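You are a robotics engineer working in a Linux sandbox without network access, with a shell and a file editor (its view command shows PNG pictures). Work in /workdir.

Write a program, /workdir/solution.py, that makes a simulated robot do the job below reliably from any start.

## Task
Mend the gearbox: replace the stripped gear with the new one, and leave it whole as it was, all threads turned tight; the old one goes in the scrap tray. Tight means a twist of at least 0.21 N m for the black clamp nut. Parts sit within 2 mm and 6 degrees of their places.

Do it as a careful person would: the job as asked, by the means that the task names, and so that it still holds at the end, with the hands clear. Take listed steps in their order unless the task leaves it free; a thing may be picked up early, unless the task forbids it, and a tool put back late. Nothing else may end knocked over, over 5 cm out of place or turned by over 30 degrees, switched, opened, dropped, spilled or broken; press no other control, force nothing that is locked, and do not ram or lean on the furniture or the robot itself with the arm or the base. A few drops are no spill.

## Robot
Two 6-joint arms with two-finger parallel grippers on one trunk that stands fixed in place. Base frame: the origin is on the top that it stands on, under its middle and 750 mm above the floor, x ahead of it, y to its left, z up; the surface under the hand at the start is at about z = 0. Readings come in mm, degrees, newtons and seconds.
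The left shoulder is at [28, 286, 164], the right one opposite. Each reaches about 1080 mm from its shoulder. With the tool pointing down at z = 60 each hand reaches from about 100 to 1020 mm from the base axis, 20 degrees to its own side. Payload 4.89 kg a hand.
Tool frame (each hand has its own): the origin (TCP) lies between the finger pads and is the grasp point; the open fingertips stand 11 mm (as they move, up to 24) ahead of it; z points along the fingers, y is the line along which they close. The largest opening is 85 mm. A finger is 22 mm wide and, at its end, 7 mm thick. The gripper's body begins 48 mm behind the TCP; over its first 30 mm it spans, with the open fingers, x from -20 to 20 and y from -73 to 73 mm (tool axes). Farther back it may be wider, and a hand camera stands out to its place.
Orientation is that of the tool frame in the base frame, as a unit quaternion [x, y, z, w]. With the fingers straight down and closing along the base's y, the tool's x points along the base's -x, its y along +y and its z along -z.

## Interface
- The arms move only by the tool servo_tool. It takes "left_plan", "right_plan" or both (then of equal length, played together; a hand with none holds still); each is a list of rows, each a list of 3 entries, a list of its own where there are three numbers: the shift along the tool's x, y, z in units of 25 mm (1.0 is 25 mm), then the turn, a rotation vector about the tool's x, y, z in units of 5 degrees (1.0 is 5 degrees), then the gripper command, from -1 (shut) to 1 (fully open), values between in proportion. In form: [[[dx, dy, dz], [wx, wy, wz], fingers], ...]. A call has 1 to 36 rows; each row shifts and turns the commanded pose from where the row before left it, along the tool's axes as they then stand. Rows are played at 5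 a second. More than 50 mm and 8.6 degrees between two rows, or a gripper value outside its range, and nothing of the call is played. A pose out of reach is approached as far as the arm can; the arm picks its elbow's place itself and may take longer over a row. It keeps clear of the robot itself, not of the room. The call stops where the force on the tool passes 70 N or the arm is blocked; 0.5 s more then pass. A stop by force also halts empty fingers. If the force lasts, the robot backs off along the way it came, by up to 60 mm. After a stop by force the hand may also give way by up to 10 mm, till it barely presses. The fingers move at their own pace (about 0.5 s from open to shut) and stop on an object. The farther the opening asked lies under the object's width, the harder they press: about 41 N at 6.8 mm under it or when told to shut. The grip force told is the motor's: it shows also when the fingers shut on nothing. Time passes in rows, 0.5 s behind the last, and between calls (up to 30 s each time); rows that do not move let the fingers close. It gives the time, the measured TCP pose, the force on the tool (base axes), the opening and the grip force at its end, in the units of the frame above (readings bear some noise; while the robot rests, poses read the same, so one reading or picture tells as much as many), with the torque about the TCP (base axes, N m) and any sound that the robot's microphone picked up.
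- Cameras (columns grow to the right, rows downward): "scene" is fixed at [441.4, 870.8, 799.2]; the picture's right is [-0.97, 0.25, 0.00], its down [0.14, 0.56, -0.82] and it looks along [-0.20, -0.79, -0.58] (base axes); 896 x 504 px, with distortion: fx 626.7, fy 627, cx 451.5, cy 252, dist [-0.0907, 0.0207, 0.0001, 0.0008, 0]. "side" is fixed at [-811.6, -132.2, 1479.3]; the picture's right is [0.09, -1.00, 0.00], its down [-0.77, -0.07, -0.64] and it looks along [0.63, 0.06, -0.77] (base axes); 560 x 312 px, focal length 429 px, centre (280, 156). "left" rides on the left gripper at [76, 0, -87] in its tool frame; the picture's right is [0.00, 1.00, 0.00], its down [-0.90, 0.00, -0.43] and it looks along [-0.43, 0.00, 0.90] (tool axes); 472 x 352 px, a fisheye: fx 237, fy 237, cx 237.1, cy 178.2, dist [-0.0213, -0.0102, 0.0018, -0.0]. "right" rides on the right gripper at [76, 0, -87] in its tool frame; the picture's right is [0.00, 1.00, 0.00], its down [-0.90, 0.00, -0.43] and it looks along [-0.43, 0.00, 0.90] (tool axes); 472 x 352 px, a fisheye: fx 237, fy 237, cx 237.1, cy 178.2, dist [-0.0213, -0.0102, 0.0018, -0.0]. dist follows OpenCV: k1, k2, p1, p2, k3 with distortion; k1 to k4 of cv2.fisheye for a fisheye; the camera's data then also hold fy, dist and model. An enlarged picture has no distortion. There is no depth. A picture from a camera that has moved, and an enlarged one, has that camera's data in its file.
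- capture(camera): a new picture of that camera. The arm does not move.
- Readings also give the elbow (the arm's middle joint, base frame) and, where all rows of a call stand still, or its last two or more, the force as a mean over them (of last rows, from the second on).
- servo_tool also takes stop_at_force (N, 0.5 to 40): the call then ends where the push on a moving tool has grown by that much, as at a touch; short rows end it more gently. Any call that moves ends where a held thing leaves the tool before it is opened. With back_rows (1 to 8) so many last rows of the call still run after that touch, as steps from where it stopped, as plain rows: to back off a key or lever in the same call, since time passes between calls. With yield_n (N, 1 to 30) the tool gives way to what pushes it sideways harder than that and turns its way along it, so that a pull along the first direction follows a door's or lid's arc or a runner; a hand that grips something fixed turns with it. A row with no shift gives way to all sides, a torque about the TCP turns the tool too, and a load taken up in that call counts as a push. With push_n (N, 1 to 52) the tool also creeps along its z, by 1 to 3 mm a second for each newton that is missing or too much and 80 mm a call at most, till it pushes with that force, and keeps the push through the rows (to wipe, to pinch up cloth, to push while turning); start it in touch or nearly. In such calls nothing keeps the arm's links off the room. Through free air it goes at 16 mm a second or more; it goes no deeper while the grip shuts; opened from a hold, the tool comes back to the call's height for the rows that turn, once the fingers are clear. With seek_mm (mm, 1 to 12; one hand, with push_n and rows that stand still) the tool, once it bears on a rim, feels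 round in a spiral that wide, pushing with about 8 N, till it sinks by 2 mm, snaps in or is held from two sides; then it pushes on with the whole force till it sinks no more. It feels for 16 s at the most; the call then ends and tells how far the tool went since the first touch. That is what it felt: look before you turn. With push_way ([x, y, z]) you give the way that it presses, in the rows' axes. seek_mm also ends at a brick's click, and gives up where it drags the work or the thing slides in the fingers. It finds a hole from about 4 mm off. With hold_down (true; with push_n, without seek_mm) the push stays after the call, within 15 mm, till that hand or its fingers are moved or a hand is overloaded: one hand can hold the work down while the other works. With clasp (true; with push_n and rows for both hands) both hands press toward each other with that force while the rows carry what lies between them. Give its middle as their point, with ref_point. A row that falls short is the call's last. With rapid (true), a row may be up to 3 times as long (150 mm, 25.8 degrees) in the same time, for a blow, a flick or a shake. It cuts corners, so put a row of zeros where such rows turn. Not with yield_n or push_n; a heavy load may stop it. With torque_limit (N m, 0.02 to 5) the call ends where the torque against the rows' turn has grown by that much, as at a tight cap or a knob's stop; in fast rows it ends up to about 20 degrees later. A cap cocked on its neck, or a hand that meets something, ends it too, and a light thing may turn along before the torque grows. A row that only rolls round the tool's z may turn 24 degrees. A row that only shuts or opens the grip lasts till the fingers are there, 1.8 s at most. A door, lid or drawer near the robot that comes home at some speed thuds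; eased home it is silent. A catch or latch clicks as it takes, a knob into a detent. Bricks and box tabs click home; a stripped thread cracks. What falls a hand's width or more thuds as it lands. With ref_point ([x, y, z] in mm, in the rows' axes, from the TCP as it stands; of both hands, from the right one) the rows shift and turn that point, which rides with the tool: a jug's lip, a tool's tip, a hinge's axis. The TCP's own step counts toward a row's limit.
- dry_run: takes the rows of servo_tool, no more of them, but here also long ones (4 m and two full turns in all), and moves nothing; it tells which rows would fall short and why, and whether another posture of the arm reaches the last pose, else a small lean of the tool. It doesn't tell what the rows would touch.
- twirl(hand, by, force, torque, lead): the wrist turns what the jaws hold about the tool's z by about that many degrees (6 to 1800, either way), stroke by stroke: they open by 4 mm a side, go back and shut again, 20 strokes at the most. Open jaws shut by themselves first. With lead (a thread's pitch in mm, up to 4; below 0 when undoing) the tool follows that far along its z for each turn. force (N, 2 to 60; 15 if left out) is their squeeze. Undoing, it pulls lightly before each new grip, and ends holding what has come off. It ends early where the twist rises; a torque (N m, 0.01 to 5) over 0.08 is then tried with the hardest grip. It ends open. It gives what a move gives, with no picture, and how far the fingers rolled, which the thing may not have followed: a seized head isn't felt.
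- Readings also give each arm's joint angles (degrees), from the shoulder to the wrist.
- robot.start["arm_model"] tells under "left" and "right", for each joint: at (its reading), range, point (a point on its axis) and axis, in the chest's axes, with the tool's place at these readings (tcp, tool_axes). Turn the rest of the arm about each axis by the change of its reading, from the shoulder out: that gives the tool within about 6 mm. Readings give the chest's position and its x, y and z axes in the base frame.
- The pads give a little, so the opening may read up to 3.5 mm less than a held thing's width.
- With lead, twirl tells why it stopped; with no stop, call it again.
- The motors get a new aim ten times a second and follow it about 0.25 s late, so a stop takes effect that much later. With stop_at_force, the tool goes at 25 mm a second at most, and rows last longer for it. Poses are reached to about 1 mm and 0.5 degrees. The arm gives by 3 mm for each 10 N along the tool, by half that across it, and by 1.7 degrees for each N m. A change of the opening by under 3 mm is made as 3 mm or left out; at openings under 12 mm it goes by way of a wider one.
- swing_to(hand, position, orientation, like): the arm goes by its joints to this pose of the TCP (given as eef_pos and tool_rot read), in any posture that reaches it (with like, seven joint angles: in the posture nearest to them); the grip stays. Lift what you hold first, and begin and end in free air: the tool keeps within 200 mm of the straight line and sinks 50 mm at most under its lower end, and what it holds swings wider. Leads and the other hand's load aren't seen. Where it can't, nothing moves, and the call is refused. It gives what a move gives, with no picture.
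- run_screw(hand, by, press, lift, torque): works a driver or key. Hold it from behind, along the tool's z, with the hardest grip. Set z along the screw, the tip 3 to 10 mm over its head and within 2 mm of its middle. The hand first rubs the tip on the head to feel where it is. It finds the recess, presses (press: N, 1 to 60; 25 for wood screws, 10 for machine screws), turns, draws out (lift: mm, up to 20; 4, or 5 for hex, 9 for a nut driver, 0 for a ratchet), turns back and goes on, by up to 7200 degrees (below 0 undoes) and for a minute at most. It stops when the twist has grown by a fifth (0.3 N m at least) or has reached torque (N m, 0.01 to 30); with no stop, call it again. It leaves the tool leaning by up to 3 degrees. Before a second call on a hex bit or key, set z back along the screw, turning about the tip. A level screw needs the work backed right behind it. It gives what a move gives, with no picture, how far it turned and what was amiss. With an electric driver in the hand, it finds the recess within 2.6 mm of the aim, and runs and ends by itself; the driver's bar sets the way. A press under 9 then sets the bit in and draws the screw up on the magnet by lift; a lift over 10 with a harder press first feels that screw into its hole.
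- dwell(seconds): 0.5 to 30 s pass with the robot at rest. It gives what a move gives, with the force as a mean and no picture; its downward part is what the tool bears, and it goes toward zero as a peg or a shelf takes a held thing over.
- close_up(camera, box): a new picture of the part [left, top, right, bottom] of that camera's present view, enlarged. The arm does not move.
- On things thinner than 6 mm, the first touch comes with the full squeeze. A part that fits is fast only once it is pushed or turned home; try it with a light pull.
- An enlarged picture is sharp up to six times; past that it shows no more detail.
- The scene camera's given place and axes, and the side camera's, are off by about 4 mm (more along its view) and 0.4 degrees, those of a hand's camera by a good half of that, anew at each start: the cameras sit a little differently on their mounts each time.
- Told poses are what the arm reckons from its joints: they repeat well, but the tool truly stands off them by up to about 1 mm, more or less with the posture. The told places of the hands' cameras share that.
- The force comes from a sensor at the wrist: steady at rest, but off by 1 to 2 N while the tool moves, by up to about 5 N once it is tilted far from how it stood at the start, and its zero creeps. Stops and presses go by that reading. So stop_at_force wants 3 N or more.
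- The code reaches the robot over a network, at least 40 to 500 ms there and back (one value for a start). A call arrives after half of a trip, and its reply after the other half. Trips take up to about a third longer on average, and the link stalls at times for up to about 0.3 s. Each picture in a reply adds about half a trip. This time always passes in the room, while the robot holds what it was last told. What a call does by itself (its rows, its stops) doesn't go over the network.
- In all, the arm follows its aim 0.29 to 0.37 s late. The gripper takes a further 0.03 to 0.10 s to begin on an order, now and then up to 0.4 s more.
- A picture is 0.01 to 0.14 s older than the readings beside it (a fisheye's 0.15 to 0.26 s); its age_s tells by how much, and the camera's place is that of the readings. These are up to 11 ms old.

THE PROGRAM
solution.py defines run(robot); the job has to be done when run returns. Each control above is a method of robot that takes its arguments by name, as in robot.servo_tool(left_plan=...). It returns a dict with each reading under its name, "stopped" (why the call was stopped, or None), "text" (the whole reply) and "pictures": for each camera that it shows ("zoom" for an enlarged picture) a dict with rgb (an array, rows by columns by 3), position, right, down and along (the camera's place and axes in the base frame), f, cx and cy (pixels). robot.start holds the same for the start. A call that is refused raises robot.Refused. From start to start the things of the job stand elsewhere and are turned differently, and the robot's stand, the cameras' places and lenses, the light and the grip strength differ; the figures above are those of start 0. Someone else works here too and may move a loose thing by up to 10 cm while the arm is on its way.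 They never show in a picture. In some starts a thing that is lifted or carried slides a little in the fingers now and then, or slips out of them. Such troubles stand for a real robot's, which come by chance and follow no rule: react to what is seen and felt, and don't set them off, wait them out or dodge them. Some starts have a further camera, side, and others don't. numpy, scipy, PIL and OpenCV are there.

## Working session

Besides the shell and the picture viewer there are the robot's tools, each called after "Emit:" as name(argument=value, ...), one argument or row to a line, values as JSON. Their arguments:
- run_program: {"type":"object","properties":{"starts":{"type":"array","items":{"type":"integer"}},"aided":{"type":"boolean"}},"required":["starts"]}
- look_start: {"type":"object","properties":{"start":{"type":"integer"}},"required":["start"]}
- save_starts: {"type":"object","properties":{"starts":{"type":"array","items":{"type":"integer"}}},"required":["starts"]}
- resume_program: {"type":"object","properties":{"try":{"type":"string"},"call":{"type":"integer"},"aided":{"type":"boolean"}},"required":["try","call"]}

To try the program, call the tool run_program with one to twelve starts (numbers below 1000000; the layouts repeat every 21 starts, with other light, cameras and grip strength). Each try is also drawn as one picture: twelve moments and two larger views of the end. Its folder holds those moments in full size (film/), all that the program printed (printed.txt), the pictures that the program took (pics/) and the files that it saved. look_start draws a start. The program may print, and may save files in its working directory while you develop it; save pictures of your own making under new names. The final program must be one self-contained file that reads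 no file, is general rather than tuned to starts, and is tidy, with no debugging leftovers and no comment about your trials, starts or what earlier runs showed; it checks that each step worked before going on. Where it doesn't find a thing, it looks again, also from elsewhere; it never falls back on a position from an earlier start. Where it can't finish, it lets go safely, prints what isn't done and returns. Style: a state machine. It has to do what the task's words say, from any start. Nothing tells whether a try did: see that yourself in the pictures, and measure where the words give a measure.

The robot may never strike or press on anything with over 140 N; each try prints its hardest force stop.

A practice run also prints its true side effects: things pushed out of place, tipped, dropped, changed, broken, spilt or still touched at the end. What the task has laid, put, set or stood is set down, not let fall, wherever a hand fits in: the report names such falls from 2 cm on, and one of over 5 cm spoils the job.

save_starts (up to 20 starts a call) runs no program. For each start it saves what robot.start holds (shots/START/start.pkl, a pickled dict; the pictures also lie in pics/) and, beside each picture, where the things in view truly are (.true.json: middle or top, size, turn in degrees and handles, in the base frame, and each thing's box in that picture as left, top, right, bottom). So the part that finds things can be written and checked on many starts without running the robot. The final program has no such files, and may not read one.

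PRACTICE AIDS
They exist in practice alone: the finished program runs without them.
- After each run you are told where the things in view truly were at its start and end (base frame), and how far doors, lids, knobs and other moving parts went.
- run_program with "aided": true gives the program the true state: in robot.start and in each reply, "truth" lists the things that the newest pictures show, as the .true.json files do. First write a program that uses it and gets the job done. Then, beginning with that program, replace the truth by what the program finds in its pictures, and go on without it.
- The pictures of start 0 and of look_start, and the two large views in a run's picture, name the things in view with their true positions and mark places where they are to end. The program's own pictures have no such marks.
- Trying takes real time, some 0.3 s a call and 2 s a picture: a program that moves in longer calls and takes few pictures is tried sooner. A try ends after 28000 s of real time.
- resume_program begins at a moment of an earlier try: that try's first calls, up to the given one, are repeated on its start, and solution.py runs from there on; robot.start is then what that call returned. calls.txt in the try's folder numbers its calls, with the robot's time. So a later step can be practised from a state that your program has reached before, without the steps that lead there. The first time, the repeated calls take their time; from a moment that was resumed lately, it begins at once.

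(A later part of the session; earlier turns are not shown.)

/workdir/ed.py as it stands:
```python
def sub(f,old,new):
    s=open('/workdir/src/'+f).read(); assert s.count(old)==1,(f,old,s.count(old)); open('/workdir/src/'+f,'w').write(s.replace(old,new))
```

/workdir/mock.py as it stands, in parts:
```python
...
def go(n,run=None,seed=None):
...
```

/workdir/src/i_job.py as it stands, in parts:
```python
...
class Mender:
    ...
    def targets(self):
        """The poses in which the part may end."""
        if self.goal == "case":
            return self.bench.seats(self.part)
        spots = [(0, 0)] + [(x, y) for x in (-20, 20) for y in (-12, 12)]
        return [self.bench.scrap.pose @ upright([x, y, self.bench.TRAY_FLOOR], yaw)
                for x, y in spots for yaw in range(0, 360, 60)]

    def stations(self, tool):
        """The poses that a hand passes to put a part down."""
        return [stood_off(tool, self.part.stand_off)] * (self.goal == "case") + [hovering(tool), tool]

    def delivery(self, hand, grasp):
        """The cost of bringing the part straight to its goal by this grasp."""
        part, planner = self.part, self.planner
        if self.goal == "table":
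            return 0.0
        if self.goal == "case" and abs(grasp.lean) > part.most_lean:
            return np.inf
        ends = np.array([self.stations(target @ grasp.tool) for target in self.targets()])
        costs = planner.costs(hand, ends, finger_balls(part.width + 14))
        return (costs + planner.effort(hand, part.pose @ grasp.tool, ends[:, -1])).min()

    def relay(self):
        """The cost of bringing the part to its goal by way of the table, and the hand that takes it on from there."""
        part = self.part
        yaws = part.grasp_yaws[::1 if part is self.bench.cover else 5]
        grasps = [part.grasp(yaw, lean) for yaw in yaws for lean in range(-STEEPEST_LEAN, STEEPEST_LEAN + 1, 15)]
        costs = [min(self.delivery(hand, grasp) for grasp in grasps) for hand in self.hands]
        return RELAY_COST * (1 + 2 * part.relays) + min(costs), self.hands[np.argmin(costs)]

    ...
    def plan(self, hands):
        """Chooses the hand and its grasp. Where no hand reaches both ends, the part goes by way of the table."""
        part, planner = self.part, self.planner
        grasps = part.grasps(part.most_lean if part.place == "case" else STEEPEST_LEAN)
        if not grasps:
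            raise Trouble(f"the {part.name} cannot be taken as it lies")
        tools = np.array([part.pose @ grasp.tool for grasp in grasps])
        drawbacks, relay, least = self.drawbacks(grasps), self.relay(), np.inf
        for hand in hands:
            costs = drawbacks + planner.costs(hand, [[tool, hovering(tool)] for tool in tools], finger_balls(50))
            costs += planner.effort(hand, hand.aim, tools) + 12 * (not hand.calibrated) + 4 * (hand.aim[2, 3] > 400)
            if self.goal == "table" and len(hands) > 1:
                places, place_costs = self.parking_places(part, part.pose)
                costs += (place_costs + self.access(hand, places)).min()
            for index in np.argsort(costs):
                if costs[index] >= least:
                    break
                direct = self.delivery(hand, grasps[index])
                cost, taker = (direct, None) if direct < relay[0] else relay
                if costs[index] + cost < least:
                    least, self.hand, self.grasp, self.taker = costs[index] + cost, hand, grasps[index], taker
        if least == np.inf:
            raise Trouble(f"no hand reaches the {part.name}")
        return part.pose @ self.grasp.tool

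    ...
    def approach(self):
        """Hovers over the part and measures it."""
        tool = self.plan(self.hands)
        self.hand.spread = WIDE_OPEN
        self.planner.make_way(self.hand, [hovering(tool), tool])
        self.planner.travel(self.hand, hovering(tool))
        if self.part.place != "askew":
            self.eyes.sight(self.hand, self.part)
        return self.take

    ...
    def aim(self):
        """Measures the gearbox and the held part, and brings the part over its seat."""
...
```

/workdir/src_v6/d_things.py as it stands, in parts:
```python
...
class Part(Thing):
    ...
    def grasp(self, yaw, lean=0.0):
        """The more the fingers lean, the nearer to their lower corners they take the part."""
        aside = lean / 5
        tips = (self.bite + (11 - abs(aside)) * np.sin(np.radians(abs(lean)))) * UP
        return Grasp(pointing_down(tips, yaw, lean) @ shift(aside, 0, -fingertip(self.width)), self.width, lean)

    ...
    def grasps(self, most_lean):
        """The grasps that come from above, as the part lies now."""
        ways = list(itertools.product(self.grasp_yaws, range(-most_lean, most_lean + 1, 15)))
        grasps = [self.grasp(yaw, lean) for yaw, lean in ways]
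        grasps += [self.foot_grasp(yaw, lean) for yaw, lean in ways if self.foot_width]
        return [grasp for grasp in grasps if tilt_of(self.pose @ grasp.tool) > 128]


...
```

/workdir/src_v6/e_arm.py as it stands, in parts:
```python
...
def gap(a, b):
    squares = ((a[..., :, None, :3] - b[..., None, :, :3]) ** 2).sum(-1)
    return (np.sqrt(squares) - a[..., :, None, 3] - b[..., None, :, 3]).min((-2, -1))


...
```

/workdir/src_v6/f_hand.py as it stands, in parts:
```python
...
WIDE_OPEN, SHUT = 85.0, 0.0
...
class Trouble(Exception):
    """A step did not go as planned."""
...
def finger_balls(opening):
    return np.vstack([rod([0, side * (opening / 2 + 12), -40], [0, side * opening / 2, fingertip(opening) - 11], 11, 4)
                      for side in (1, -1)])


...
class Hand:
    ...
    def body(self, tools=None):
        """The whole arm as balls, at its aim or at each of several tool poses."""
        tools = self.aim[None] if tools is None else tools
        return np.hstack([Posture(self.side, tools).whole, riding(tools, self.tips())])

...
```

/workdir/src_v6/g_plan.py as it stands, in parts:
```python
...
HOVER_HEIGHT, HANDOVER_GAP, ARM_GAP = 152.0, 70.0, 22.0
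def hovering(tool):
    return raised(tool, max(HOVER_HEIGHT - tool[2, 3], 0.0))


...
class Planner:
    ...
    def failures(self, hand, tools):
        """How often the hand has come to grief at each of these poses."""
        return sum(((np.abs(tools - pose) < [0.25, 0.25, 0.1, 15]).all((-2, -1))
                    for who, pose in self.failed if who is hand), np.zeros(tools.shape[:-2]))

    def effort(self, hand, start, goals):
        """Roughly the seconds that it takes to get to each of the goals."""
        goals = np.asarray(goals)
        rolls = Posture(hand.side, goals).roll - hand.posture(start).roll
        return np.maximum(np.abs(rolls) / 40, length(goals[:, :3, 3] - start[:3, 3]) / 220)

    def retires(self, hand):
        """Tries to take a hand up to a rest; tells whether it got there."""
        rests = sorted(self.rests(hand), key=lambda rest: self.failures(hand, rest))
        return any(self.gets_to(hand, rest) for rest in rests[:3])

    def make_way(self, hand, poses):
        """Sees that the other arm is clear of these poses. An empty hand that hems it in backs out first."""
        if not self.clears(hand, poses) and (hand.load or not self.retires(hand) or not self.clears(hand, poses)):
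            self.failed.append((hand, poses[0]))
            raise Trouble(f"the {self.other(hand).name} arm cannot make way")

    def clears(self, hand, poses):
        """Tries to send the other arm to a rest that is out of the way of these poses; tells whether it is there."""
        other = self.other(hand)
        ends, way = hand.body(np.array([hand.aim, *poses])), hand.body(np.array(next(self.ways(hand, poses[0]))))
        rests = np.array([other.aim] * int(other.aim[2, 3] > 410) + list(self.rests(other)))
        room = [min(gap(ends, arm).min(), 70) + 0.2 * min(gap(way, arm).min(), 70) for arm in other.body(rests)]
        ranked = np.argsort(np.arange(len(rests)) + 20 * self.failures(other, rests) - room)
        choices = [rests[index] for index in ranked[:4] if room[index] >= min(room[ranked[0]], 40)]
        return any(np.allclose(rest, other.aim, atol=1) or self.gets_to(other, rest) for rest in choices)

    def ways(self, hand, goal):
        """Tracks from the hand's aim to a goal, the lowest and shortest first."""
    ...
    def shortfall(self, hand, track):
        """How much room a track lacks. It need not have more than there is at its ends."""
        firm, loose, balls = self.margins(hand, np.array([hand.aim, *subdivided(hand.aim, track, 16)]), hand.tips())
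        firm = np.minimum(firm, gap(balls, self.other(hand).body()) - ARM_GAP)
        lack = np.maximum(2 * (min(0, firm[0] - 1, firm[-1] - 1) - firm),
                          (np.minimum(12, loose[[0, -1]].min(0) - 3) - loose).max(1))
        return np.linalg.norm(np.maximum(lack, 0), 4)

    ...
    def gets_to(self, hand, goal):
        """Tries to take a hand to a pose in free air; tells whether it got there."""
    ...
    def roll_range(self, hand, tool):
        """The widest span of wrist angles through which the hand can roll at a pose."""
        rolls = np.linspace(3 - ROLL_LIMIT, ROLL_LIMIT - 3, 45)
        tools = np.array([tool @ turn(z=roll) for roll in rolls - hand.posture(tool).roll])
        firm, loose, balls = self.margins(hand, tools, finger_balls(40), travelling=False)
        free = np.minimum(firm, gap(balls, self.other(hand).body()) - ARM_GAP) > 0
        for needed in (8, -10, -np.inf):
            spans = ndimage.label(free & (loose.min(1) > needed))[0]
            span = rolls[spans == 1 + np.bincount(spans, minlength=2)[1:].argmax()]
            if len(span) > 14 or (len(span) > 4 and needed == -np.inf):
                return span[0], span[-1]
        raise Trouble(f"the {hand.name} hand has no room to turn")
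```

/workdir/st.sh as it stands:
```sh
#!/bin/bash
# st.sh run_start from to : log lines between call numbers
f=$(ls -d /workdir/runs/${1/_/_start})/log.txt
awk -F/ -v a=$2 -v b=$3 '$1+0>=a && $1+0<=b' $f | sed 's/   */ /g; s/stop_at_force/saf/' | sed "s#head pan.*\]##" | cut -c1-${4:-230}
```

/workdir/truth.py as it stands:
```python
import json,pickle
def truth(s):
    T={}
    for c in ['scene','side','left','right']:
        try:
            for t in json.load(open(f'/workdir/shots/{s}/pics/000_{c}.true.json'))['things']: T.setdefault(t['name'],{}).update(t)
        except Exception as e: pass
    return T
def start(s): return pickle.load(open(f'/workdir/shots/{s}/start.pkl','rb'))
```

```bash
cd /workdir && sed -n 1,119p src/d_things.py; cat src/e_arm.py; cat mock.py
```

```text
# ---------------------------------------------------------------------------------------------- things

@dataclass(eq=False)
class Thing:
    """Something on the table. Its box is centred `middle` along x; discs (radius, z) hide what lies behind."""
    name: str
    size: tuple
    outline: np.ndarray = None
    discs: tuple = ()
    period: float = 360.0
    middle: float = 0.0
    pose: np.ndarray = None

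    @property
    def play(self):
        """The span of turns to be searched once the pose is roughly known."""
        return self.period if self.period < 360 else 8.0

    def distance(self, points):
        """How far points lie outside the box; below zero inside."""
        local = carried(inverse(self.pose @ shift(self.middle, 0, self.size[2] / 2)), points)
        beyond = np.abs(local) - np.array(self.size) / 2
        return length(np.maximum(beyond, 0)) + np.minimum(beyond.max(-1), 0)

    def level_distance(self, points):
        return self.distance(np.asarray(points) * [1, 1, 0] + (self.pose[2, 3] + self.size[2] / 2) * UP)

    def balls(self):
        """Balls that fill the footprint, in the thing's own frame."""
        long, wide = (np.linspace(10 - span / 2, span / 2 - 10, int(span / 20) + 1) for span in self.size[:2])
        return np.array([[self.middle + x, y, 10, 10] for x in long for y in wide])


@dataclass(eq=False)
class Grasp:
    """The tool's pose in a part's frame, and how wide the part is between the fingers."""
    tool: np.ndarray
    width: float
    lean: float


@dataclass(eq=False)
class Part(Thing):
    """A part of the gearbox. The fingers take it where it is `width` across, their tips `bite` over its foot.

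    Its place is "case", "table", "scrap" or "hand" when all is well, and "lost" or "askew" when not.
    """
    rims: np.ndarray = None
    underside: np.ndarray = None
    seat: tuple = (0, 0, 0)
    width: float = 0.0
    bite: float = 0.0
    foot_width: float = 0.0
    most_lean: int = 15
    stand_off: float = 60.0
    least_likeness: float = 0.36
    grasp_yaws: tuple = tuple(range(0, 360, 30))
    seat_yaws: tuple = (0, 90, 180, 270)
    place: str = "case"
    relays: int = 0

    @property
    def toothed(self):
        return 0 < self.period < 360

    @property
    def all_round(self):
        return np.vstack([self.outline, self.underside])

    def centre(self, pose):
        return carried(pose, self.size[2] / 2 * UP)

    def screens(self, pose):
        return [(pose @ shift(z=z), radius) for radius, z in self.discs]

    def grasp(self, yaw, lean=0.0):
        """The more the fingers lean, the nearer to their lower corners they take the part."""
        aside = lean / 5
        tips = (self.bite + (11 - abs(aside)) * np.sin(np.radians(abs(lean)))) * UP
        return Grasp(pointing_down(tips, yaw, lean) @ shift(aside, 0, -fingertip(self.width)), self.width, lean)

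    def foot_grasp(self, yaw, lean):
        tips = (5 * np.sin(np.radians(abs(lean))) - 9) * UP
        tool = turn(x=180) @ pointing_down(tips, yaw, lean) @ shift(z=-fingertip(self.foot_width))
        return Grasp(tool, self.foot_width, lean)

    def grasps(self, most_lean):
        """The grasps that come from above, as the part lies now."""
        ways = list(itertools.product(self.grasp_yaws, range(-most_lean, most_lean + 1, 15)))
        grasps = [self.grasp(yaw, lean) for yaw, lean in ways]
        grasps += [self.foot_grasp(yaw, lean) for yaw, lean in ways if self.foot_width]
        return [grasp for grasp in grasps if tilt_of(self.pose @ grasp.tool) > 128]


def wheel_rims(count, top):
    return np.vstack([circle(count, 7), circle(12, top), from_beneath(circle(count, 1))])


def wheel_underside(count):
    lower, upper = (teeth(count, z, 180 / count) for z in (0, 8))
    return np.vstack([from_beneath(np.vstack([lower, circle(4.1, 0)])), from_beside(np.vstack([lower, upper]))])


def middle_gear(name, place):
    return Part(name, (60, 60, 20.2), np.vstack([teeth(28, 8, 180 / 28), teeth(12, 20.2), circle(4.1, 20.2)]),
                discs=((29, 0), (29, 8), (13, 20.2)), period=90, rims=wheel_rims(28, 20.2),
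                underside=wheel_underside(28), seat=(-16, 0, 54.3),
                width=26.6, bite=10.8, foot_width=59.3, grasp_yaws=tuple(range(15, 360, 30)), place=place)


def output_gear():
    return Part("output gear", (76, 76, 33), np.vstack([teeth(36, 8, 5), circle(11.8, 32.5), circle(4.05, 33)]),
                discs=((37, 0), (37, 8), (12, 20), (11, 32.5)), period=10, rims=wheel_rims(36, 33),
                underside=wheel_underside(36), seat=(32, 0, 65),
                width=24, bite=13, foot_width=75.3)


def clear_cover():
    boss = np.vstack([circle(18.8, 15.55), circle(12.2, 16)])
# ---------------------------------------------------------------------------------------------- the arm's shape
# Bodies are sets of balls: arrays whose last axis holds x, y, z and the radius.

UPPER_ARM, FOREARM, WRIST, ROLL_LIMIT = 425.0, 392.0, 242.0, 170.0
HOUSING_OFFSET, HOUSING_RADIUS = 138.0, 81.0


def pointing_down(point, yaw=0.0, lean=0.0):
    """A tool pose whose camera looks along yaw; a lean tips the fingers toward the camera's side."""
    return upright(point, yaw) @ turn(y=180 + lean)


def shoulder_of(side):
    return np.array([60.0, 420.0 * side, 164.0])


def rod(start, end, radius, count):
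    centres = np.linspace(start, end, count, axis=-2)
    return np.concatenate([centres, np.full_like(centres[..., :1], radius)], -1)


def riding(tools, balls):
    """Balls that are fixed in the tool frame, at each of several tool poses."""
    centres = np.einsum("nij,kj->nki", tools[:, :3, :3], balls[:, :3]) + tools[:, None, :3, 3]
    return np.dstack([centres, np.broadcast_to(balls[:, 3], centres.shape[:2])])


def gap(a, b):
    squares = ((a[..., :, None, :3] - b[..., None, :, :3]) ** 2).sum(-1)
    return (np.sqrt(squares) - a[..., :, None, 3] - b[..., None, :, 3]).min((-2, -1))


MAST = np.vstack([rod([0, 0, 0], [0, 0, 30], 45, 2), rod([-70, 0, 90], [25, 0, 90], 30, 5),
                  rod([0, 0, 100], [-148, 0, 700], 22, 30)])
GRIPPER = np.vstack([rod([0, 0, -140], [0, 0, -90], 43, 3), rod([55, 0, -99], [80, 0, -99], 19, 2),
                     rod([0, -50, -62], [0, 50, -62], 21, 5)])


class Posture:
    """Where an arm's links are at each of several tool poses."""

    def __init__(self, side, tools):
        shoulder, axis = shoulder_of(side), tools[:, :3, 2]
        wrist = tools[:, :3, 3] - WRIST * axis
        away = wrist - shoulder
        radius = length(away[:, :2])
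        self.swing = np.degrees(np.arctan2(away[:, 1], away[:, 0]) + side * np.arcsin(134 / np.maximum(radius, 134)))
        out = heading(self.swing)
        inward = side * np.cross(out, UP)
        link = unit((axis * out).sum(1)[:, None] * UP - axis[:, 2:] * out)
        bend = wrist - 100 * link
        ahead, above = ((bend - shoulder) * out).sum(1), (bend - shoulder)[:, 2]
        span = np.hypot(ahead, above)
        cosine = (UPPER_ARM ** 2 + span ** 2 - FOREARM ** 2) / (2 * UPPER_ARM * span)
        slope = (np.arctan2(ahead, above) - np.arccos(np.clip(cosine, -1, 1)))[:, None]
        elbow = shoulder + UPPER_ARM * (np.sin(slope) * out + np.cos(slope) * UP)
        self.roll = np.degrees(np.arctan2((link * tools[:, :3, 1]).sum(1), -(link * tools[:, :3, 0]).sum(1)))
        self.slack = np.min([UPPER_ARM + FOREARM - 8 - span, radius - 165, 5 * (ROLL_LIMIT - np.abs(self.roll)),
                             300 * (0.92 - np.abs((axis * inward).sum(1)))], 0)
        base = np.broadcast_to(shoulder, out.shape)
        self.root = np.hstack([rod(base - 110 * UP, base, 72, 3),
                               rod(base + HOUSING_OFFSET * inward, elbow + 148 * inward, HOUSING_RADIUS, 12)])
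        self.middle = np.hstack([rod(elbow + 7 * inward, elbow + 70 * inward, 70, 2),
                                 rod(elbow + 7 * inward, bend - 127 * inward, 55, 10),
                                 rod(bend - 140 * inward, bend - 20 * inward, 50, 4)])
        self.end = np.hstack([rod(bend - 25 * link, bend + 100 * link, 46, 4),
                              rod(wrist - 20 * axis, wrist + 100 * axis, 44, 4), riding(tools, GRIPPER)])
        self.whole = np.hstack([self.root, self.middle, self.end])


"""kinematic mock: perception replaced by truth; checks planning in all layouts"""
import sys,os
from dev import *
from truth import truth,start
import json
def full_truth(s):
    T={}
    for k in (s%21,s%21+21):
        if k<40: T.update(truth(k))
    for f in glob.glob(f'/workdir/runs/008_start{s%21}/sv*.pkl'): T.update(load(f).truth)
    for f in glob.glob(f'/workdir/overviews/{s%21}/*.pkl'): T.update(loadv(f).truth)
    T.setdefault('gearbox leaflet',dict(centre=[-170,600,133],yaw=70))
    return T
class Mock:
    class Refused(Exception): pass
    def __init__(s,n):
        s.start=start(n); s.T=full_truth(n); s.t=0; s.n=0; s.pose={}; s.op={}; s.minleaf=1e9; s.mins={}
        for h in ('left','right'):
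            T=shift(*s.start[h+'_eef_pos']); T[:3,:3]=Rotation.from_quat(s.start[h+'_tool_rot']).as_matrix(); s.pose[h]=T; s.op[h]=85
        s.thread=2100; s.on=True
        L=s.T['gearbox leaflet']; s.leaf=upright([*L['centre'][:2],0],L['yaw'])
        if carried(inverse(s.leaf),s.T['gearbox case']['centre'])[1]>0: s.leaf=s.leaf@turn(z=180)
        s.leafpts=carried(s.leaf,[[x,-96+t*140,t*265] for x in np.linspace(-210,210,30) for t in np.linspace(0,1,22)])
    def dry_run(s,**k): s.t+=.3; return {'text':'ok'}
    def servo_tool(s,**k):
        h='left' if 'left_plan' in k else 'right'; rows=k[h+'_plan']; assert 1<=len(rows)<=36; stop=None; m=s.m
        hand=[x for x in m.hands if x.name==h][0]; tw=0
        for d,w,g in rows:
            assert length(np.array(d))*25<=50 and (length(np.array(w))*5<=8.6 or (abs(w[2])*5<=24 and abs(w[0])+abs(w[1])<1e-5)),(d,w); assert -1<=g<=1
            new=s.pose[h]@shift(*np.array(d)*25)@turn(*np.array(w)*5)
            s.op[h]=max((g+1)*42.5,m.part.width if m.part and hand is m.hand else 0); s.t+=.2
            if hand.load is m.bench.nut and g==-1 and s.on:
                s.thread+=w[2]*5; tw=max(0,s.thread-2090)*.013
                if 'torque_limit' in k and tw>.12: stop='torque'
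                if 'stop_at_force' in k and d[2]<0:
                    if s.thread>0: stop="row's line"; break
                    s.on=False
            if hand.load and 'stop_at_force' in k and new[2,3]<s.pose[h][2,3]:
                isn=hand.load is m.bench.nut and m.goal=='case'
                if (new@hand.hold)[2,3]<m.target[2,3]+6*isn-1:
                    if isn: s.on=True; s.thread=1
                    stop="row's line"; break
            s.pose[h]=new
            if hand.load and hand.load.place=='hand': s.__dict__.setdefault('trail',[]).append((hand.load.name,(new@hand.hold)@shift(hand.load.middle)))
            P=Posture(hand.side,new[None]); B=np.hstack([P.whole,riding(new[None],hand.tips())])
            o=m.planner.other(hand); B0=B.copy(); B[:,4:15,3]-=21
            for n,v in (('leaf',gap(B,np.c_[s.leafpts,np.zeros(len(s.leafpts))])[0]),('other',gap(B0,o.body())[0]),('own',gap(P.end,P.root)[0]),('mast',gap(B,MAST)[0]),('slack',P.slack[0])): s.mins[n]=min(s.mins.get(n,1e9),round(v))
            if os.environ.get('LEAF'):
                gl=np.array([gap(B[:,i:i+1],np.c_[s.leafpts,np.zeros(len(s.leafpts))])[0] for i in range(B.shape[1])]) if gap(B,np.c_[s.leafpts,np.zeros(len(s.leafpts))])[0]<float(os.environ['LEAF']) else None
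                if gl is not None:
                    import traceback; i=gl.argmin(); print('LEAF',h,round(gl[i]),BALLS[i],B[0,i].round(),'room',m.room.gaps(B)[0,i].round(),ps(new),[f.name for f in traceback.extract_stack()[3:-1]])
            if stop: break
        s.t+=.8; s.n+=1
        o={'stopped':stop,'text':'','time':s.t}
        for h in s.pose: o.update({h+'_eef_pos':s.pose[h][:3,3],h+'_tool_rot':Rotation.from_matrix(s.pose[h][:3,:3]).as_quat(),h+'_opening':s.op[h],h+'_wrist_force':[0,0,0],h+'_wrist_torque':[0,0,tw],h+'_finger_force':33})
        return o
def go(n,run=None,seed=None):
    r=Mock(n); m=r.m=Mender(r); T=r.T; b=m.bench; E=m.eyes
    P=lambda k,z=0,c='centre':upright([*T[k][c][:2],z],T[k]['yaw'])
    def overlook(hand):
        if getattr(r,'done',0): return
        r.done=1; fs=[f'/workdir/runs/{run}/v00{k}.pkl' for k in range(1,7)] if run else glob.glob(f'/workdir/overviews/{n%21}/*.pkl')
        if fs:
            for f in fs: m.room.add(loadv(f))
        else:
            R=m.room; loc=carried(inverse(r.leaf),R.floor); occ=(abs(loc[...,0])<215)&(abs(loc[...,1])<100)
            occ|=(R.floor[...,0]>(330 if n%21==12 else 620))
            R.seen_free[:]=R.seen_free|~occ[...,None]
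            for s in (1,-1,0): R.seen_free[length(R.floor-[60*abs(s),420*s,0])<85,0]=False
    E.overlook=overlook
    globals()['red_tray']=sys.modules['dev'].red_tray=lambda *a:P('gears scrap',0,'top')
    E.guesses=lambda t:[P('gearbox case') if t is b.case else P('new gear')]
    def find(t,g,tries=3):
        for hand in E.vantages(g[:3,3]+t.size[2]/2*UP): E.note(t,g); return True
    E.find=find
    def cal(h,t): m.planner.roll_range(h,h.aim); h.calibrated=True; r.t+=12; return True
    E.calibrate=cal
    for k in dir(E):
        if k.startswith('sight') or k.startswith('confirm'): setattr(E,k,lambda *a,**k:True)
    rng=np.random.default_rng(seed); moved=set()
    def sight(h,p):
        h.calibrated or cal(h,p)
        if seed is not None and p.place=='table' and h.aim[2,3]<120 and p not in moved:
            moved.add(p)
            for _ in range(30):
                d=rng.choice([30,40,60,95]) if p.pose[2,3]<1 else 30
                q=shift(*d*heading(rng.uniform(0,360)))@p.pose; F=riding(q[None],p.balls())[0]
                loc=carried(inverse(r.leaf),F[:,:3]); gl=np.maximum(abs(loc[:,0])-210,abs(loc[:,1])-97).min()
                if p.pose[2,3]>1 or (min(t.level_distance(F[:,:3]).min() for t in b.standing() if t is not p)>25 and gl>25 and m.room.bare_radius(F[:,:3]).min()>5):
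                    p.pose=q; out.append('%s~(%d,%d)'%(p.name[:3],*q[:2,3])); raise Missing(p)
    E.sight=sight
    msgs=[]; worst=[0]
    def pr(*a):
        worst[0]=max(worst[0],m.setbacks+1)
        if 'not where' not in a[0]: msgs.append(a[0])
    if seed is not None: sys.modules['dev'].print=pr
    for h in m.hands: h.look=lambda:None
    tv=m.planner.travel
    def travel(h,g):
        try: tv(h,g)
        except Trouble:
            if os.environ.get('WHY'): why(m.planner,h,g); sys.exit()
            raise
    m.planner.travel=travel
    out=[]; rel=m.release
    def release():
        out.append('%s:%s%s>%s'%(m.part.name[:3],m.hand.name[0],'%.0f'%(180-tilt_of(m.hand.aim)) if tilt_of(m.hand.aim)<175 else '',m.goal[0] if m.goal!='table' else '(%d,%d)'%tuple(m.target[:2,3]))); return rel()
    m.release=release
    m.leave_off=lambda:None
    t=time.time(); m.run()
    R=m.room; H=((R.distances<0)*R.cells[...,2]+10*(R.distances<0)).max(2)
    im=np.dstack([H*0.85,(R.bare>0)*np.clip(60+R.bare,0,120),H*0.85]).astype(np.uint8)
    for th in (b.case,b.scrap,b.spares): im[th.level_distance(R.floor)<0]=(0,160,255) if th is b.case else 170
    im=cv2.resize(im,None,fx=3,fy=3,interpolation=0)
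    for name,p in r.trail: cv2.circle(im,tuple(((p[:2,3]-R.floor[0,0,:2])*.3+1)[::-1].astype(int).tolist()),{'cov':14,'cla':5}.get(name[:3],10) if p[2,3]<3 else 2,{'cov':(255,255,0),'cla':(255,255,255),'out':(0,80,255)}.get(name[:3],(0,220,220)),1)
    cv2.imwrite('v/lay%d.png'%n,im[90:300,60:540]); out.append('H%d'%max([0]+[p[2,3] for k,p in r.trail if k=='cover']))
    print(n,'OK' if m.nut_twist else 'FAIL','t%.0f n%d cpu%.0f'%(r.t,r.n,time.time()-t),m.room.back,*r.mins.values(),' '.join(out),*([run,seed,'W%d'%worst[0],dict(__import__('collections').Counter(msgs))] if run else []),flush=True)
if __name__=='__main__':
    for n in map(int,sys.argv[1:]): go(n)
```

```bash
cd /workdir && grep -n "STATE\|PRINT\| plan \|DRY" runs/034_start474/log.txt | cut -c1-170 | sed -n 1,110p
```

```text
1:0/0 STATE survey None None left cpu0
10:20/23 STATE identify None None left cpu2
27:28/39 STATE approach clamp nut table left cpu17
28:28/39   plan right lean 0 w 30 (215.7 435.1 118.5) y7.7 t180.0 taker None
91:45/78 STATE take clamp nut table right cpu34
92:45/78   plan right lean 0 w 30 (216.1 433.9 118.5) y7.9 t180.0 taker None
98:49/87 STATE unscrew clamp nut table right cpu34
219:150/229 STATE lift clamp nut table right cpu35
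221:151/231 STATE set_down clamp nut table right cpu35
231:156/249 STATE release clamp nut table right cpu41
237:160/253 STATE approach cover table right cpu41
238:160/253   plan right lean -15 w 38 (211.3 479.1 106.6) y-52.1 t165.0 taker None
251:164/260 STATE take cover table right cpu45
252:164/260   plan right lean -15 w 38 (211.4 478.2 106.6) y-52.2 t165.0 taker None
260:170/270 STATE lift cover table right cpu45
262:171/272 STATE set_down cover table right cpu45
272:176/290 STATE release cover table right cpu51
278:180/294 STATE approach output gear table right cpu52
279:180/294   plan right lean -15 w 24 (211.8 478.1 103.8) y-52.3 t165.0 taker None
292:184/299 STATE take output gear table right cpu54
293:184/299   plan right lean -15 w 24 (211.7 478.2 103.8) y-52.3 t165.0 taker None
298:187/305 STATE lift output gear table right cpu55
300:188/308 STATE set_down output gear table right cpu55
313:193/320 STATE release output gear table right cpu56
320:197/324 STATE approach stripped gear scrap right cpu57
321:197/324   plan right lean 0 w 26.6 (216.4 433.2 88.8) y-7.2 t180.0 taker left
332:201/328 STATE take stripped gear scrap right cpu59
333:201/328   plan right lean 0 w 26.6 (216.2 432.9 88.8) y-7.3 t180.0 taker left
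339:205/337 STATE lift stripped gear scrap right cpu61
341:206/341 STATE set_down stripped gear table right cpu61
351:211/353 STATE release stripped gear table right cpu62
358:215/357 STATE approach stripped gear scrap right cpu63
359:215/357   plan left lean 45 w 26.6 (290.5 -129.3 35.3) y-97.5 t135.0 taker None
401:231/386 STATE take stripped gear scrap left cpu72
402:231/386   plan left lean 45 w 26.6 (290.8 -127.7 35.3) y-97.7 t135.0 taker None
411:236/395 STATE lift stripped gear scrap left cpu74
413:237/396 STATE set_down stripped gear scrap left cpu74
423:243/415 STATE release stripped gear scrap left cpu77
430:247/419 STATE approach new gear case left cpu78
431:247/419   plan right lean 15 w 26.6 (95.4 159.7 40.6) y129.3 t165.0 taker None
437:252/430 STATE take new gear case right cpu79
438:252/430   plan right lean 15 w 26.6 (94.2 158.7 40.6) y129.5 t165.0 taker None
449:259/440 STATE lift new gear case right cpu80
451:260/442 STATE aim new gear case right cpu80
452:260/442 PRINT aim: the left arm cannot make way
453:260/442 STATE recover new gear case right cpu83
454:260/442 STATE aim new gear case right cpu83
455:260/442 PRINT aim: the left arm cannot make way
456:260/442 STATE recover new gear case right cpu86
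457:260/442 STATE aim new gear case right cpu86
458:261/442     DRY left hand would fall short: row 4, 5, 6, 14, 15, 16, 17, 18, 19, 20, 21, 22, 25 (row 4: joint 3 at its end (1 is at the shoulder); short by 24.0 mm an
459:261/442 PRINT aim: the left arm cannot make way
460:261/442 STATE recover new gear case right cpu89
461:261/442 STATE aim new gear case right cpu89
462:262/442     DRY left hand would fall short: row 4 (row 4: the arm would meet the other arm; short by 6.0 mm and 1.0 degrees; no clear posture reaches the last pose fr
463:262/442 PRINT aim: the left arm cannot make way
464:262/442 STATE recover new gear case right cpu91
465:262/442 STATE set_down new gear table right cpu91
475:267/465 STATE release new gear table right cpu92
482:271/469 STATE approach new gear case right cpu93
483:271/469   plan right lean 15 w 26.6 (254.3 -159.7 36.6) y-170.4 t165.0 taker None
488:274/473 STATE take new gear case right cpu95
489:274/473   plan right lean 15 w 26.6 (254.0 -159.6 36.6) y-170.3 t165.0 taker None
499:280/483 STATE lift new gear case right cpu96
501:281/485 STATE aim new gear case right cpu96
516:288/493 STATE seat new gear case right cpu98
526:295/507 STATE release new gear case right cpu98
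539:300/511 STATE approach output gear case right cpu99
540:300/511   plan right lean 15 w 24 (271.5 216.1 38.8) y127.5 t165.0 taker None
545:303/515 STATE take output gear case right cpu100
546:303/515   plan right lean 15 w 24 (270.7 216.3 38.8) y127.6 t165.0 taker None
555:308/523 STATE lift output gear case right cpu101
557:309/525 STATE aim output gear case right cpu101
576:314/530 STATE seat output gear case right cpu103
583:318/539 STATE release output gear case right cpu103
598:323/542 STATE approach cover case right cpu104
599:323/542   plan right lean 15 w 38 (270.3 98.8 30.6) y127.6 t165.0 taker None
603:326/548 STATE take cover case right cpu106
604:326/548   plan right lean 15 w 38 (270.1 98.8 30.6) y127.7 t165.0 taker None
612:331/557 STATE lift cover case right cpu107
614:332/559 STATE aim cover case right cpu107
632:337/568 STATE seat cover case right cpu112
639:341/576 STATE release cover case right cpu112
654:346/580 STATE approach clamp nut case right cpu113
655:346/580   plan right lean 0 w 30 (271.4 -60.4 38.5) y-152.0 t180.0 taker None
659:349/588 STATE take clamp nut case right cpu115
660:349/588   plan right lean 0 w 30 (271.7 -60.4 38.5) y-152.0 t180.0 taker None
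668:354/596 STATE lift clamp nut case right cpu116
670:355/598 STATE aim clamp nut case right cpu116
688:360/607 STATE seat clamp nut case right cpu118
694:363/612 STATE catch_thread clamp nut case right cpu118
697:365/614 STATE run_down clamp nut case right cpu118
698:365/614 PRINT run_down: the right hand has no room to turn
699:365/614 STATE recover clamp nut case right cpu118
703:368/618 STATE approach clamp nut case right cpu118
704:368/618   plan right lean 0 w 30 (216.0 432.6 118.5) y-22.3 t180.0 taker None
716:372/620 PRINT approach: the clamp nut is not where it was expected
717:372/620 STATE recover clamp nut case right cpu120
719:373/623 STATE withdraw clamp nut case right cpu120
721:375/632 STATE search clamp nut case right cpu122
731:393/687 STATE approach clamp nut table right cpu196
732:393/687   plan left lean 30 w 30 (218.6 427.4 128.0) y117.3 t148.1 taker None
734:395/719 STATE take clamp nut table left cpu198
735:395/719   plan left lean 30 w 30 (218.6 427.4 128.0) y117.3 t148.1 taker None
742:400/726 STATE unscrew clamp nut table left cpu198
745:402/729 PRINT unscrew: the clamp nut slipped out of the fingers
746:402/729 STATE recover clamp nut table left cpu198
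749:404/732 STATE search clamp nut table left cpu198
759:422/789 STATE approach clamp nut table left cpu269
760:422/789   plan left lean 30 w 30 (225.7 445.6 128.0) y119.9 t149.5 taker None
```

```bash
cd /workdir && ./st.sh 034_474 243 268 | grep -v " loc " | cut -c1-200; ./st.sh 034_474 355 372 | grep -v " loc " | cut -c1-200; timeout 500 python3 -c "
from mock import *
go(12,'034_start474')"
```

```text
243/415 l 11 {'saf': 4} (113.6 724.7 39.2) q-61 F (-0.2 -1.8 0.2) T-0.19 op 26.9 32.1 stopped in row 8 (left hand): touch
243/415 STATE release stripped gear scrap left cpu77
244/416 l 1 (113.6 724.7 39.2) q-61 F (-0.4 -2.1 0.0) T-0.20 op 39.7 0.1
245/418 l 5 (113.9 724.1 151.7) q-61 F (0.0 -2.6 -0.4) T-0.28 op 39.7 0.0
246/419 l 1 (113.9 724.2 151.6) q-61 F (-0.2 -2.5 -0.2) T-0.26 op 85.1 0.1
247/419 sight stripped gear None (103.7 723.8 4.0) y-68.2 t0.0 err (-0.3 -0.2 0.1) y-0 truetilt 0
247/419 STATE approach new gear case left cpu78
247/419 plan right lean 15 w 26.6 (95.4 159.7 40.6) y129.3 t165.0 taker None
249/425 l 16 (465.6 541.3 649.2) q-0 F (0.1 0.2 0.0) T0.01 op 85.1 0.1
251/430 r 20 (96.5 162.0 152.7) q119 F (0.3 0.7 0.8) T0.04 op 85.1 0.1
252/430 sight new gear None (92.2 161.2 4.0) y84.5 t0.0 err (-0.8 -0.8 0.1) y1 truetilt 0
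252/430 STATE take new gear case right cpu79
252/430 plan right lean 15 w 26.6 (94.2 158.7 40.6) y129.5 t165.0 taker None
253/433 r 5 (95.1 160.8 59.1) q119 F (0.4 0.6 1.0) T0.04 op 39.0 0.2
254/433 sight new gear None (92.8 160.9 4.0) y84.5 t0.0 err (-0.2 -1.1 0.1) y1 truetilt 0
255/435 r 3 (95.4 159.3 57.9) q119 F (0.1 0.4 0.1) T0.02 op 39.0 0.0
256/436 r 3 (95.6 159.0 57.8) q119 F (0.4 0.6 0.6) T0.04 op 39.0 0.0
257/438 r 3 (94.7 158.3 58.7) q119 F (0.6 0.4 0.3) T0.05 op 39.0 0.0
257/438 settle (-0.16 -0.11 0.75) (0.01 0.11 -0.00)
258/439 r 5 {'saf': 6} (94.7 158.4 40.2) q119 F (1.3 0.1 0.8) T0.07 op 39.0 0.0
259/440 r 1 (94.7 158.4 40.4) q119 F (0.7 0.2 1.3) T0.04 op 26.9 31.6
259/440 STATE lift new gear case right cpu80
260/442 r 6 (94.8 158.1 151.7) q119 F (1.0 -0.1 -0.1) T0.03 op 26.9 31.5
260/442 STATE aim new gear case right cpu80
260/442 PRINT aim: the left arm cannot make way
260/442 STATE recover new gear case right cpu83
260/442 STATE aim new gear case right cpu83
260/442 PRINT aim: the left arm cannot make way
260/442 STATE recover new gear case right cpu86
260/442 STATE aim new gear case right cpu86
261/442 DRY left hand would fall short: row 4, 5, 6, 14, 15, 16, 17, 18, 19, 20, 21, 22, 25 (row 4: joint 3 at its end (1 is at the shoulder); short by 24.0 mm and 5.0 degrees; another posture of the 
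261/442 PRINT aim: the left arm cannot make way
261/442 STATE recover new gear case right cpu89
261/442 STATE aim new gear case right cpu89
262/442 DRY left hand would fall short: row 4 (row 4: the arm would meet the other arm; short by 6.0 mm and 1.0 degrees; no clear posture reaches the last pose from here; it does with the tool turned 
262/442 PRINT aim: the left arm cannot make way
262/442 STATE recover new gear case right cpu91
262/442 STATE set_down new gear table right cpu91
264/457 r 12 (251.5 -158.4 151.2) q-8 F (0.7 0.5 -0.3) T-0.02 op 26.9 31.8
265/457 sight_load 0.2 hold (-5.9 -0.9 36.2) (249.2 -161.2 114.7) y174.6 t0.1 err (0.2 -0.3 -0.2) y1 truetilt 0
266/463 r 23 {'saf': 5} (253.5 -157.8 45.9) q-8 F (0.4 0.2 0.3) T0.00 op 26.9 31.7
267/465 r 11 {'saf': 4} (253.7 -157.5 36.1) q-8 F (0.8 0.2 1.1) T-0.01 op 26.9 31.9 stopped in row 7 (right hand): touch
267/465 STATE release new gear table right cpu92
268/466 r 1 (253.7 -157.5 36.1) q-8 F (0.6 0.2 1.1) T0.00 op 38.4 0.0
355/598 r 6 (271.7 -61.0 152.0) q13 F (0.0 -0.3 -0.2) T-0.01 op 29.4 31.5
355/598 STATE aim clamp nut case right cpu116
357/604 r 20 (214.7 433.5 150.8) q-87 F (0.1 0.3 -0.4) T0.00 op 29.4 31.7
358/604 sight_load 0.1 hold (0.8 0.6 39.3) (215.3 432.7 111.5) y-172.3 t0.2 err (0.3 -0.3 -0.5) y0 truetilt 1
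359/604 sight_case None (213.8 448.5 0.0) y97.7 t0.0 err (-0.2 -0.5 -7.0) y1 truetilt 0
360/607 r 2 (215.0 433.4 150.9) q-87 F (0.0 0.2 -0.4) T0.01 op 29.4 31.9
360/607 STATE seat clamp nut case right cpu118
361/609 r 6 {'saf': 6} (214.6 433.7 130.1) q-87 F (-0.5 0.4 0.6) T0.01 op 29.4 30.8
362/610 r 3 (215.7 433.7 131.3) q-87 F (0.0 0.3 0.3) T0.00 op 29.4 31.6
362/610 settle (0.23 0.19 -0.04) (-0.23 -0.09 -0.15)
363/612 r 12 {'saf': 5} (215.7 433.5 125.0) q-87 F (-0.3 0.7 1.4) T0.01 op 29.4 32.5 stopped in row 5 (right hand): touch
363/612 sink height 5.7
363/612 STATE catch_thread clamp nut case right cpu118
364/613 r 5 {'saf': 3} (215.6 433.5 125.0) q-87 F (0.1 0.6 0.8) T0.01 op 29.4 31.7 stopped in row 3 (right hand): touch
365/614 r 1 (215.6 433.5 125.0) q-87 F (0.0 0.8 3.7) T0.00 op 29.4 31.3
365/614 STATE run_down clamp nut case right cpu118
365/614 PRINT run_down: the right hand has no room to turn
365/614 STATE recover clamp nut case right cpu118
366/615 r 1 (215.3 433.3 124.1) q-87 F (0.0 1.0 0.6) T0.02 op 41.6 0.0
367/617 r 7 {'saf': 5} (215.3 433.4 152.1) q-87 F (0.0 0.4 0.0) T-0.01 op 41.6 0.0
368/618 r 1 (215.3 433.3 152.0) q-87 F (0.1 0.4 0.0) T-0.01 op 85.1 0.1
368/618 STATE approach clamp nut case right cpu118
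368/618 plan right lean 0 w 30 (216.0 432.6 118.5) y-22.3 t180.0 taker None
370/620 r 2 (216.0 432.7 152.1) q-87 F (-0.2 0.7 -0.2) T0.00 op 85.1 0.1
371/620 sight_case None (213.6 448.5 0.0) y97.8 t0.0 err (-0.4 -0.5 -7.0) y1 truetilt 0
372/620 PRINT approach: the clamp nut is not where it was expected
372/620 STATE recover clamp nut case right cpu120
aim: the left arm cannot make way
aim: the left arm cannot make way
run_down: the right hand has no room to turn
run_down: the right hand has no room to turn
run_down: the right hand has no room to turn
run_down: the right hand has no room to turn
run_down: the right hand has no room to turn
run_down: the right hand has no room to turn
run_down: the right hand has no room to turn
run_down: the right hand has no room to turn
run_down: the right hand has no room to turn
run_down: the right hand has no room to turn
12 FAIL t599 n285 cpu104 -350.0 84 -19 85 26 -37 cla:r>(270,-60) cov:r15>(270,100) out:r15>(270,220) str:r>(290,-140) str:l45>s new:r15>c out:r15>c cov:r15>c H121 034_start474 None W0 {}
```

```bash
cd /workdir && python3 - <<'EOF'
from ed import sub
sub('g_plan.py','''    def make_way(self, hand, poses):
        """Sees that the other arm is clear of these poses. An empty hand that hems it in backs out first."""
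        if not self.clears(hand, poses) and (hand.load or not self.retires(hand) or not self.clears(hand, poses)):
            self.failed.append((hand, poses[0]))
            raise Trouble(f"the {self.other(hand).name} arm cannot make way")

    def clears(self, hand, poses):
        """Tries to send the other arm to a rest that is out of the way of these poses; tells whether it is there."""
        other = self.other(hand)
        ends, way = hand.body(np.array([hand.aim, *poses])), hand.body(np.array(next(self.ways(hand, poses[0]))))
        rests = np.array([other.aim] * int(other.aim[2, 3] > 410) + list(self.rests(other)))
        room = [min(gap(ends, arm).min(), 70) + 0.2 * min(gap(way, arm).min(), 70) for arm in other.body(rests)]
        ranked = np.argsort(np.arange(len(rests)) + 20 * self.failures(other, rests) - room)
        choices = [rests[index] for index in ranked[:4] if room[index] >= min(room[ranked[0]], 40)]
        return any(np.allclose(rest, other.aim, atol=1) or self.gets_to(other, rest) for rest in choices)
''','''    def make_way(self, hand, poses, later=()):
        """Sees that the other arm is clear of these poses. An empty hand that hems it in backs out first."""
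        if self.clears(hand, poses, later):
            return
        if hand.load or not self.retires(hand) or not self.clears(hand, poses, later):
            self.failed.append((hand, poses[0]))
            raise Trouble(f"the {self.other(hand).name} arm cannot make way")

    def clears(self, hand, poses, later=()):
        """Tries to send the other arm to a rest that is out of the way of these poses, and best of the later ones too.

        Tells whether it is there.
        """
        other = self.other(hand)
        rests = np.array([other.aim] * int(other.aim[2, 3] > 410) + list(self.rests(other)))

        def room_for(*tools):
            return np.minimum([gap(hand.body(np.array(tools)), arm).min() for arm in other.body(rests)], 70)

        there, room = room_for(*poses), room_for(hand.aim, *poses) + 0.2 * room_for(*next(self.ways(hand, poses[0])))
        merits = room + 0.5 * room_for(*poses, *later) - np.arange(len(rests)) - 20 * self.failures(other, rests)
        ranked = [index for index in np.argsort(-merits) if there[index] >= min(there.max() - 2, 40)]
        choices = [rests[index] for index in ranked[:4] if room[index] >= min(room[ranked[0]], 40)]
        return any(np.allclose(rest, other.aim, atol=1) or self.gets_to(other, rest) for rest in choices)
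''')
sub('g_plan.py','''        free = np.minimum(firm, gap(balls, self.other(hand).body()) - ARM_GAP) > 0
''','''        firm = np.minimum(firm, gap(balls, self.other(hand).body()) - ARM_GAP)
        free = firm > min(0, firm.max() - 3)
''')
sub('i_job.py','''        """The cost of bringing the part straight to its goal by this grasp."""
        part, planner = self.part, self.planner
        if self.goal == "table":
            return 0.0
        if self.goal == "case" and abs(grasp.lean) > part.most_lean:
            return np.inf
        ends = np.array([self.stations(target @ grasp.tool) for target in self.targets()])
        costs = planner.costs(hand, ends, finger_balls(part.width + 14))
        return (costs + planner.effort(hand, part.pose @ grasp.tool, ends[:, -1])).min()
''','''        """The cost of bringing the part straight to its goal by this grasp, and the stations on that way."""
        part, planner = self.part, self.planner
        if self.goal == "table":
            return 0.0, []
        if self.goal == "case" and abs(grasp.lean) > part.most_lean:
            return np.inf, []
        ends = np.array([self.stations(target @ grasp.tool) for target in self.targets()])
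        costs = planner.costs(hand, ends, finger_balls(part.width + 14))
        costs += planner.effort(hand, part.pose @ grasp.tool, ends[:, -1])
        return costs.min(), ends[costs.argmin()]
''')
sub('i_job.py','min(self.delivery(hand, grasp) for grasp in grasps)','min(self.delivery(hand, grasp)[0] for grasp in grasps)')
sub('i_job.py','direct = self.delivery(hand, grasps[index])','direct = self.delivery(hand, grasps[index])[0]')
sub('i_job.py','''        tool = self.plan(self.hands)
        self.hand.spread = WIDE_OPEN
        self.planner.make_way(self.hand, [hovering(tool), tool])
''','''        tool = self.plan(self.hands)
        later = [] if self.taker else self.delivery(self.hand, self.grasp)[1]
        self.hand.spread = WIDE_OPEN
        self.planner.make_way(self.hand, [hovering(tool), tool], later)
''')
EOF
./build.sh; cat dev.py | head -30; timeout 500 python3 -c "
from mock import *
go(12,'034_start474')"
```

```text
2176 solution.py
import glob,pickle,sys,os,time
for _f in sorted(glob.glob('/workdir/src/*.py')): exec(compile(open(_f).read(),_f,'exec'))
from mont import mont
np.set_printoptions(suppress=True,linewidth=200,precision=2)
def load(f,err=np.eye(4),h=None):
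    P=pickle.load(open(f,'rb')); st=P['state']
    h=h or min(('left','right'),key=lambda h:np.linalg.norm(np.array(st[h+'_eef_pos'])-P['position']))
    T=shift(*st[h+'_eef_pos']); T[:3,:3]=Rotation.from_quat(st[h+'_tool_rot']).as_matrix()
    v=View(P,err,T,st[h+'_opening']); v.hand=h; v.truth={t['name']:t for t in P.get('truth') or []}; return v
def draw(v,items,k=2,crop=None):
    im=cv2.resize(np.ascontiguousarray((255*(v.rgb[...,::-1]/255.)**0.7).astype(np.uint8)),None,fx=k,fy=k,interpolation=cv2.INTER_CUBIC)
    for o,pose in items:
        o=placed(pose,o); X=o[facing(v.eye,o),0]; s=v.sees(X)
        for u,ok in zip(v.project(X),s):
            if np.abs(u).max()<3000: cv2.circle(im,tuple((((u+.5)*k-.5)*16).astype(int).tolist()),14,(0,255,0) if ok else (0,0,255),-1,cv2.LINE_AA,4)
    return im
def ps(T): return '(%.2f %.2f %.2f) yaw %.2f tilt %.2f'%(*T[:3,3],yaw_of(T),tilt_of(T))
def loadv(f):
    d=pickle.load(open(f,'rb')); v=View(d['data'],d['err'],d['tool'],d['opening']); v.d=d; v.truth=d['truth']; return v
BALLS=['foot']*3+['sh']*1+['up']*11+['el']*2+['fore']*10+['w1']*4+['w2']*4+['w3']*4+['body']*3+['cam']*2+['kn']*5+['f']*8+['load']*99
def why(pl,hand,goal,most=24):
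    print('from',ps(hand.aim),hand.posture().roll,'to',ps(goal),hand.posture(goal).roll)
    other=pl.other(hand).body()
    for track in itertools.islice(pl.ways(hand,goal),most):
        fine=np.array([hand.aim]+[pose for a, b in zip([hand.aim, *track], track) for pose in between(a, b, 16)])
        firm,loose,balls=pl.margins(hand,fine,hand.tips()); P=Posture(hand.side,fine)
        sh=np.minimum(12, loose[[0, -1]].min(0) - 3) - loose; i,j=np.unravel_index(sh.argmax(),sh.shape)
        print(len(track),'z%d'%fine[:,2,3].max(),'firm %.0f (%.0f %.0f) slack %.0f mast %.0f other %.0f short %.0f'%(firm.min(),firm[0],firm[-1],P.slack.min(),gap(balls,MAST).min(),gap(balls,other).min(),sh.max()),BALLS[j+15],balls[i,min(j+15,balls.shape[1]-1),:3].round(),'swing %.0f..%.0f worst@%.0f'%(P.swing[0],P.swing[-1],P.swing[firm.argmin()]))
import json
def loadp(f,err=np.eye(4),opening=85,ref='runs/027_start228/v043.pkl'):
aim: the left arm cannot make way
aim: the left arm cannot make way
12 OK t550 n298 cpu42 -350.0 84 -19 85 26 -37 cla:r>(270,-60) cov:r15>(270,100) out:r15>(270,220) str:r>(290,-140) str:l45>s new:r15>c out:r15>c cov:r15>c cla:r>c H121 034_start474 None W0 {}
```

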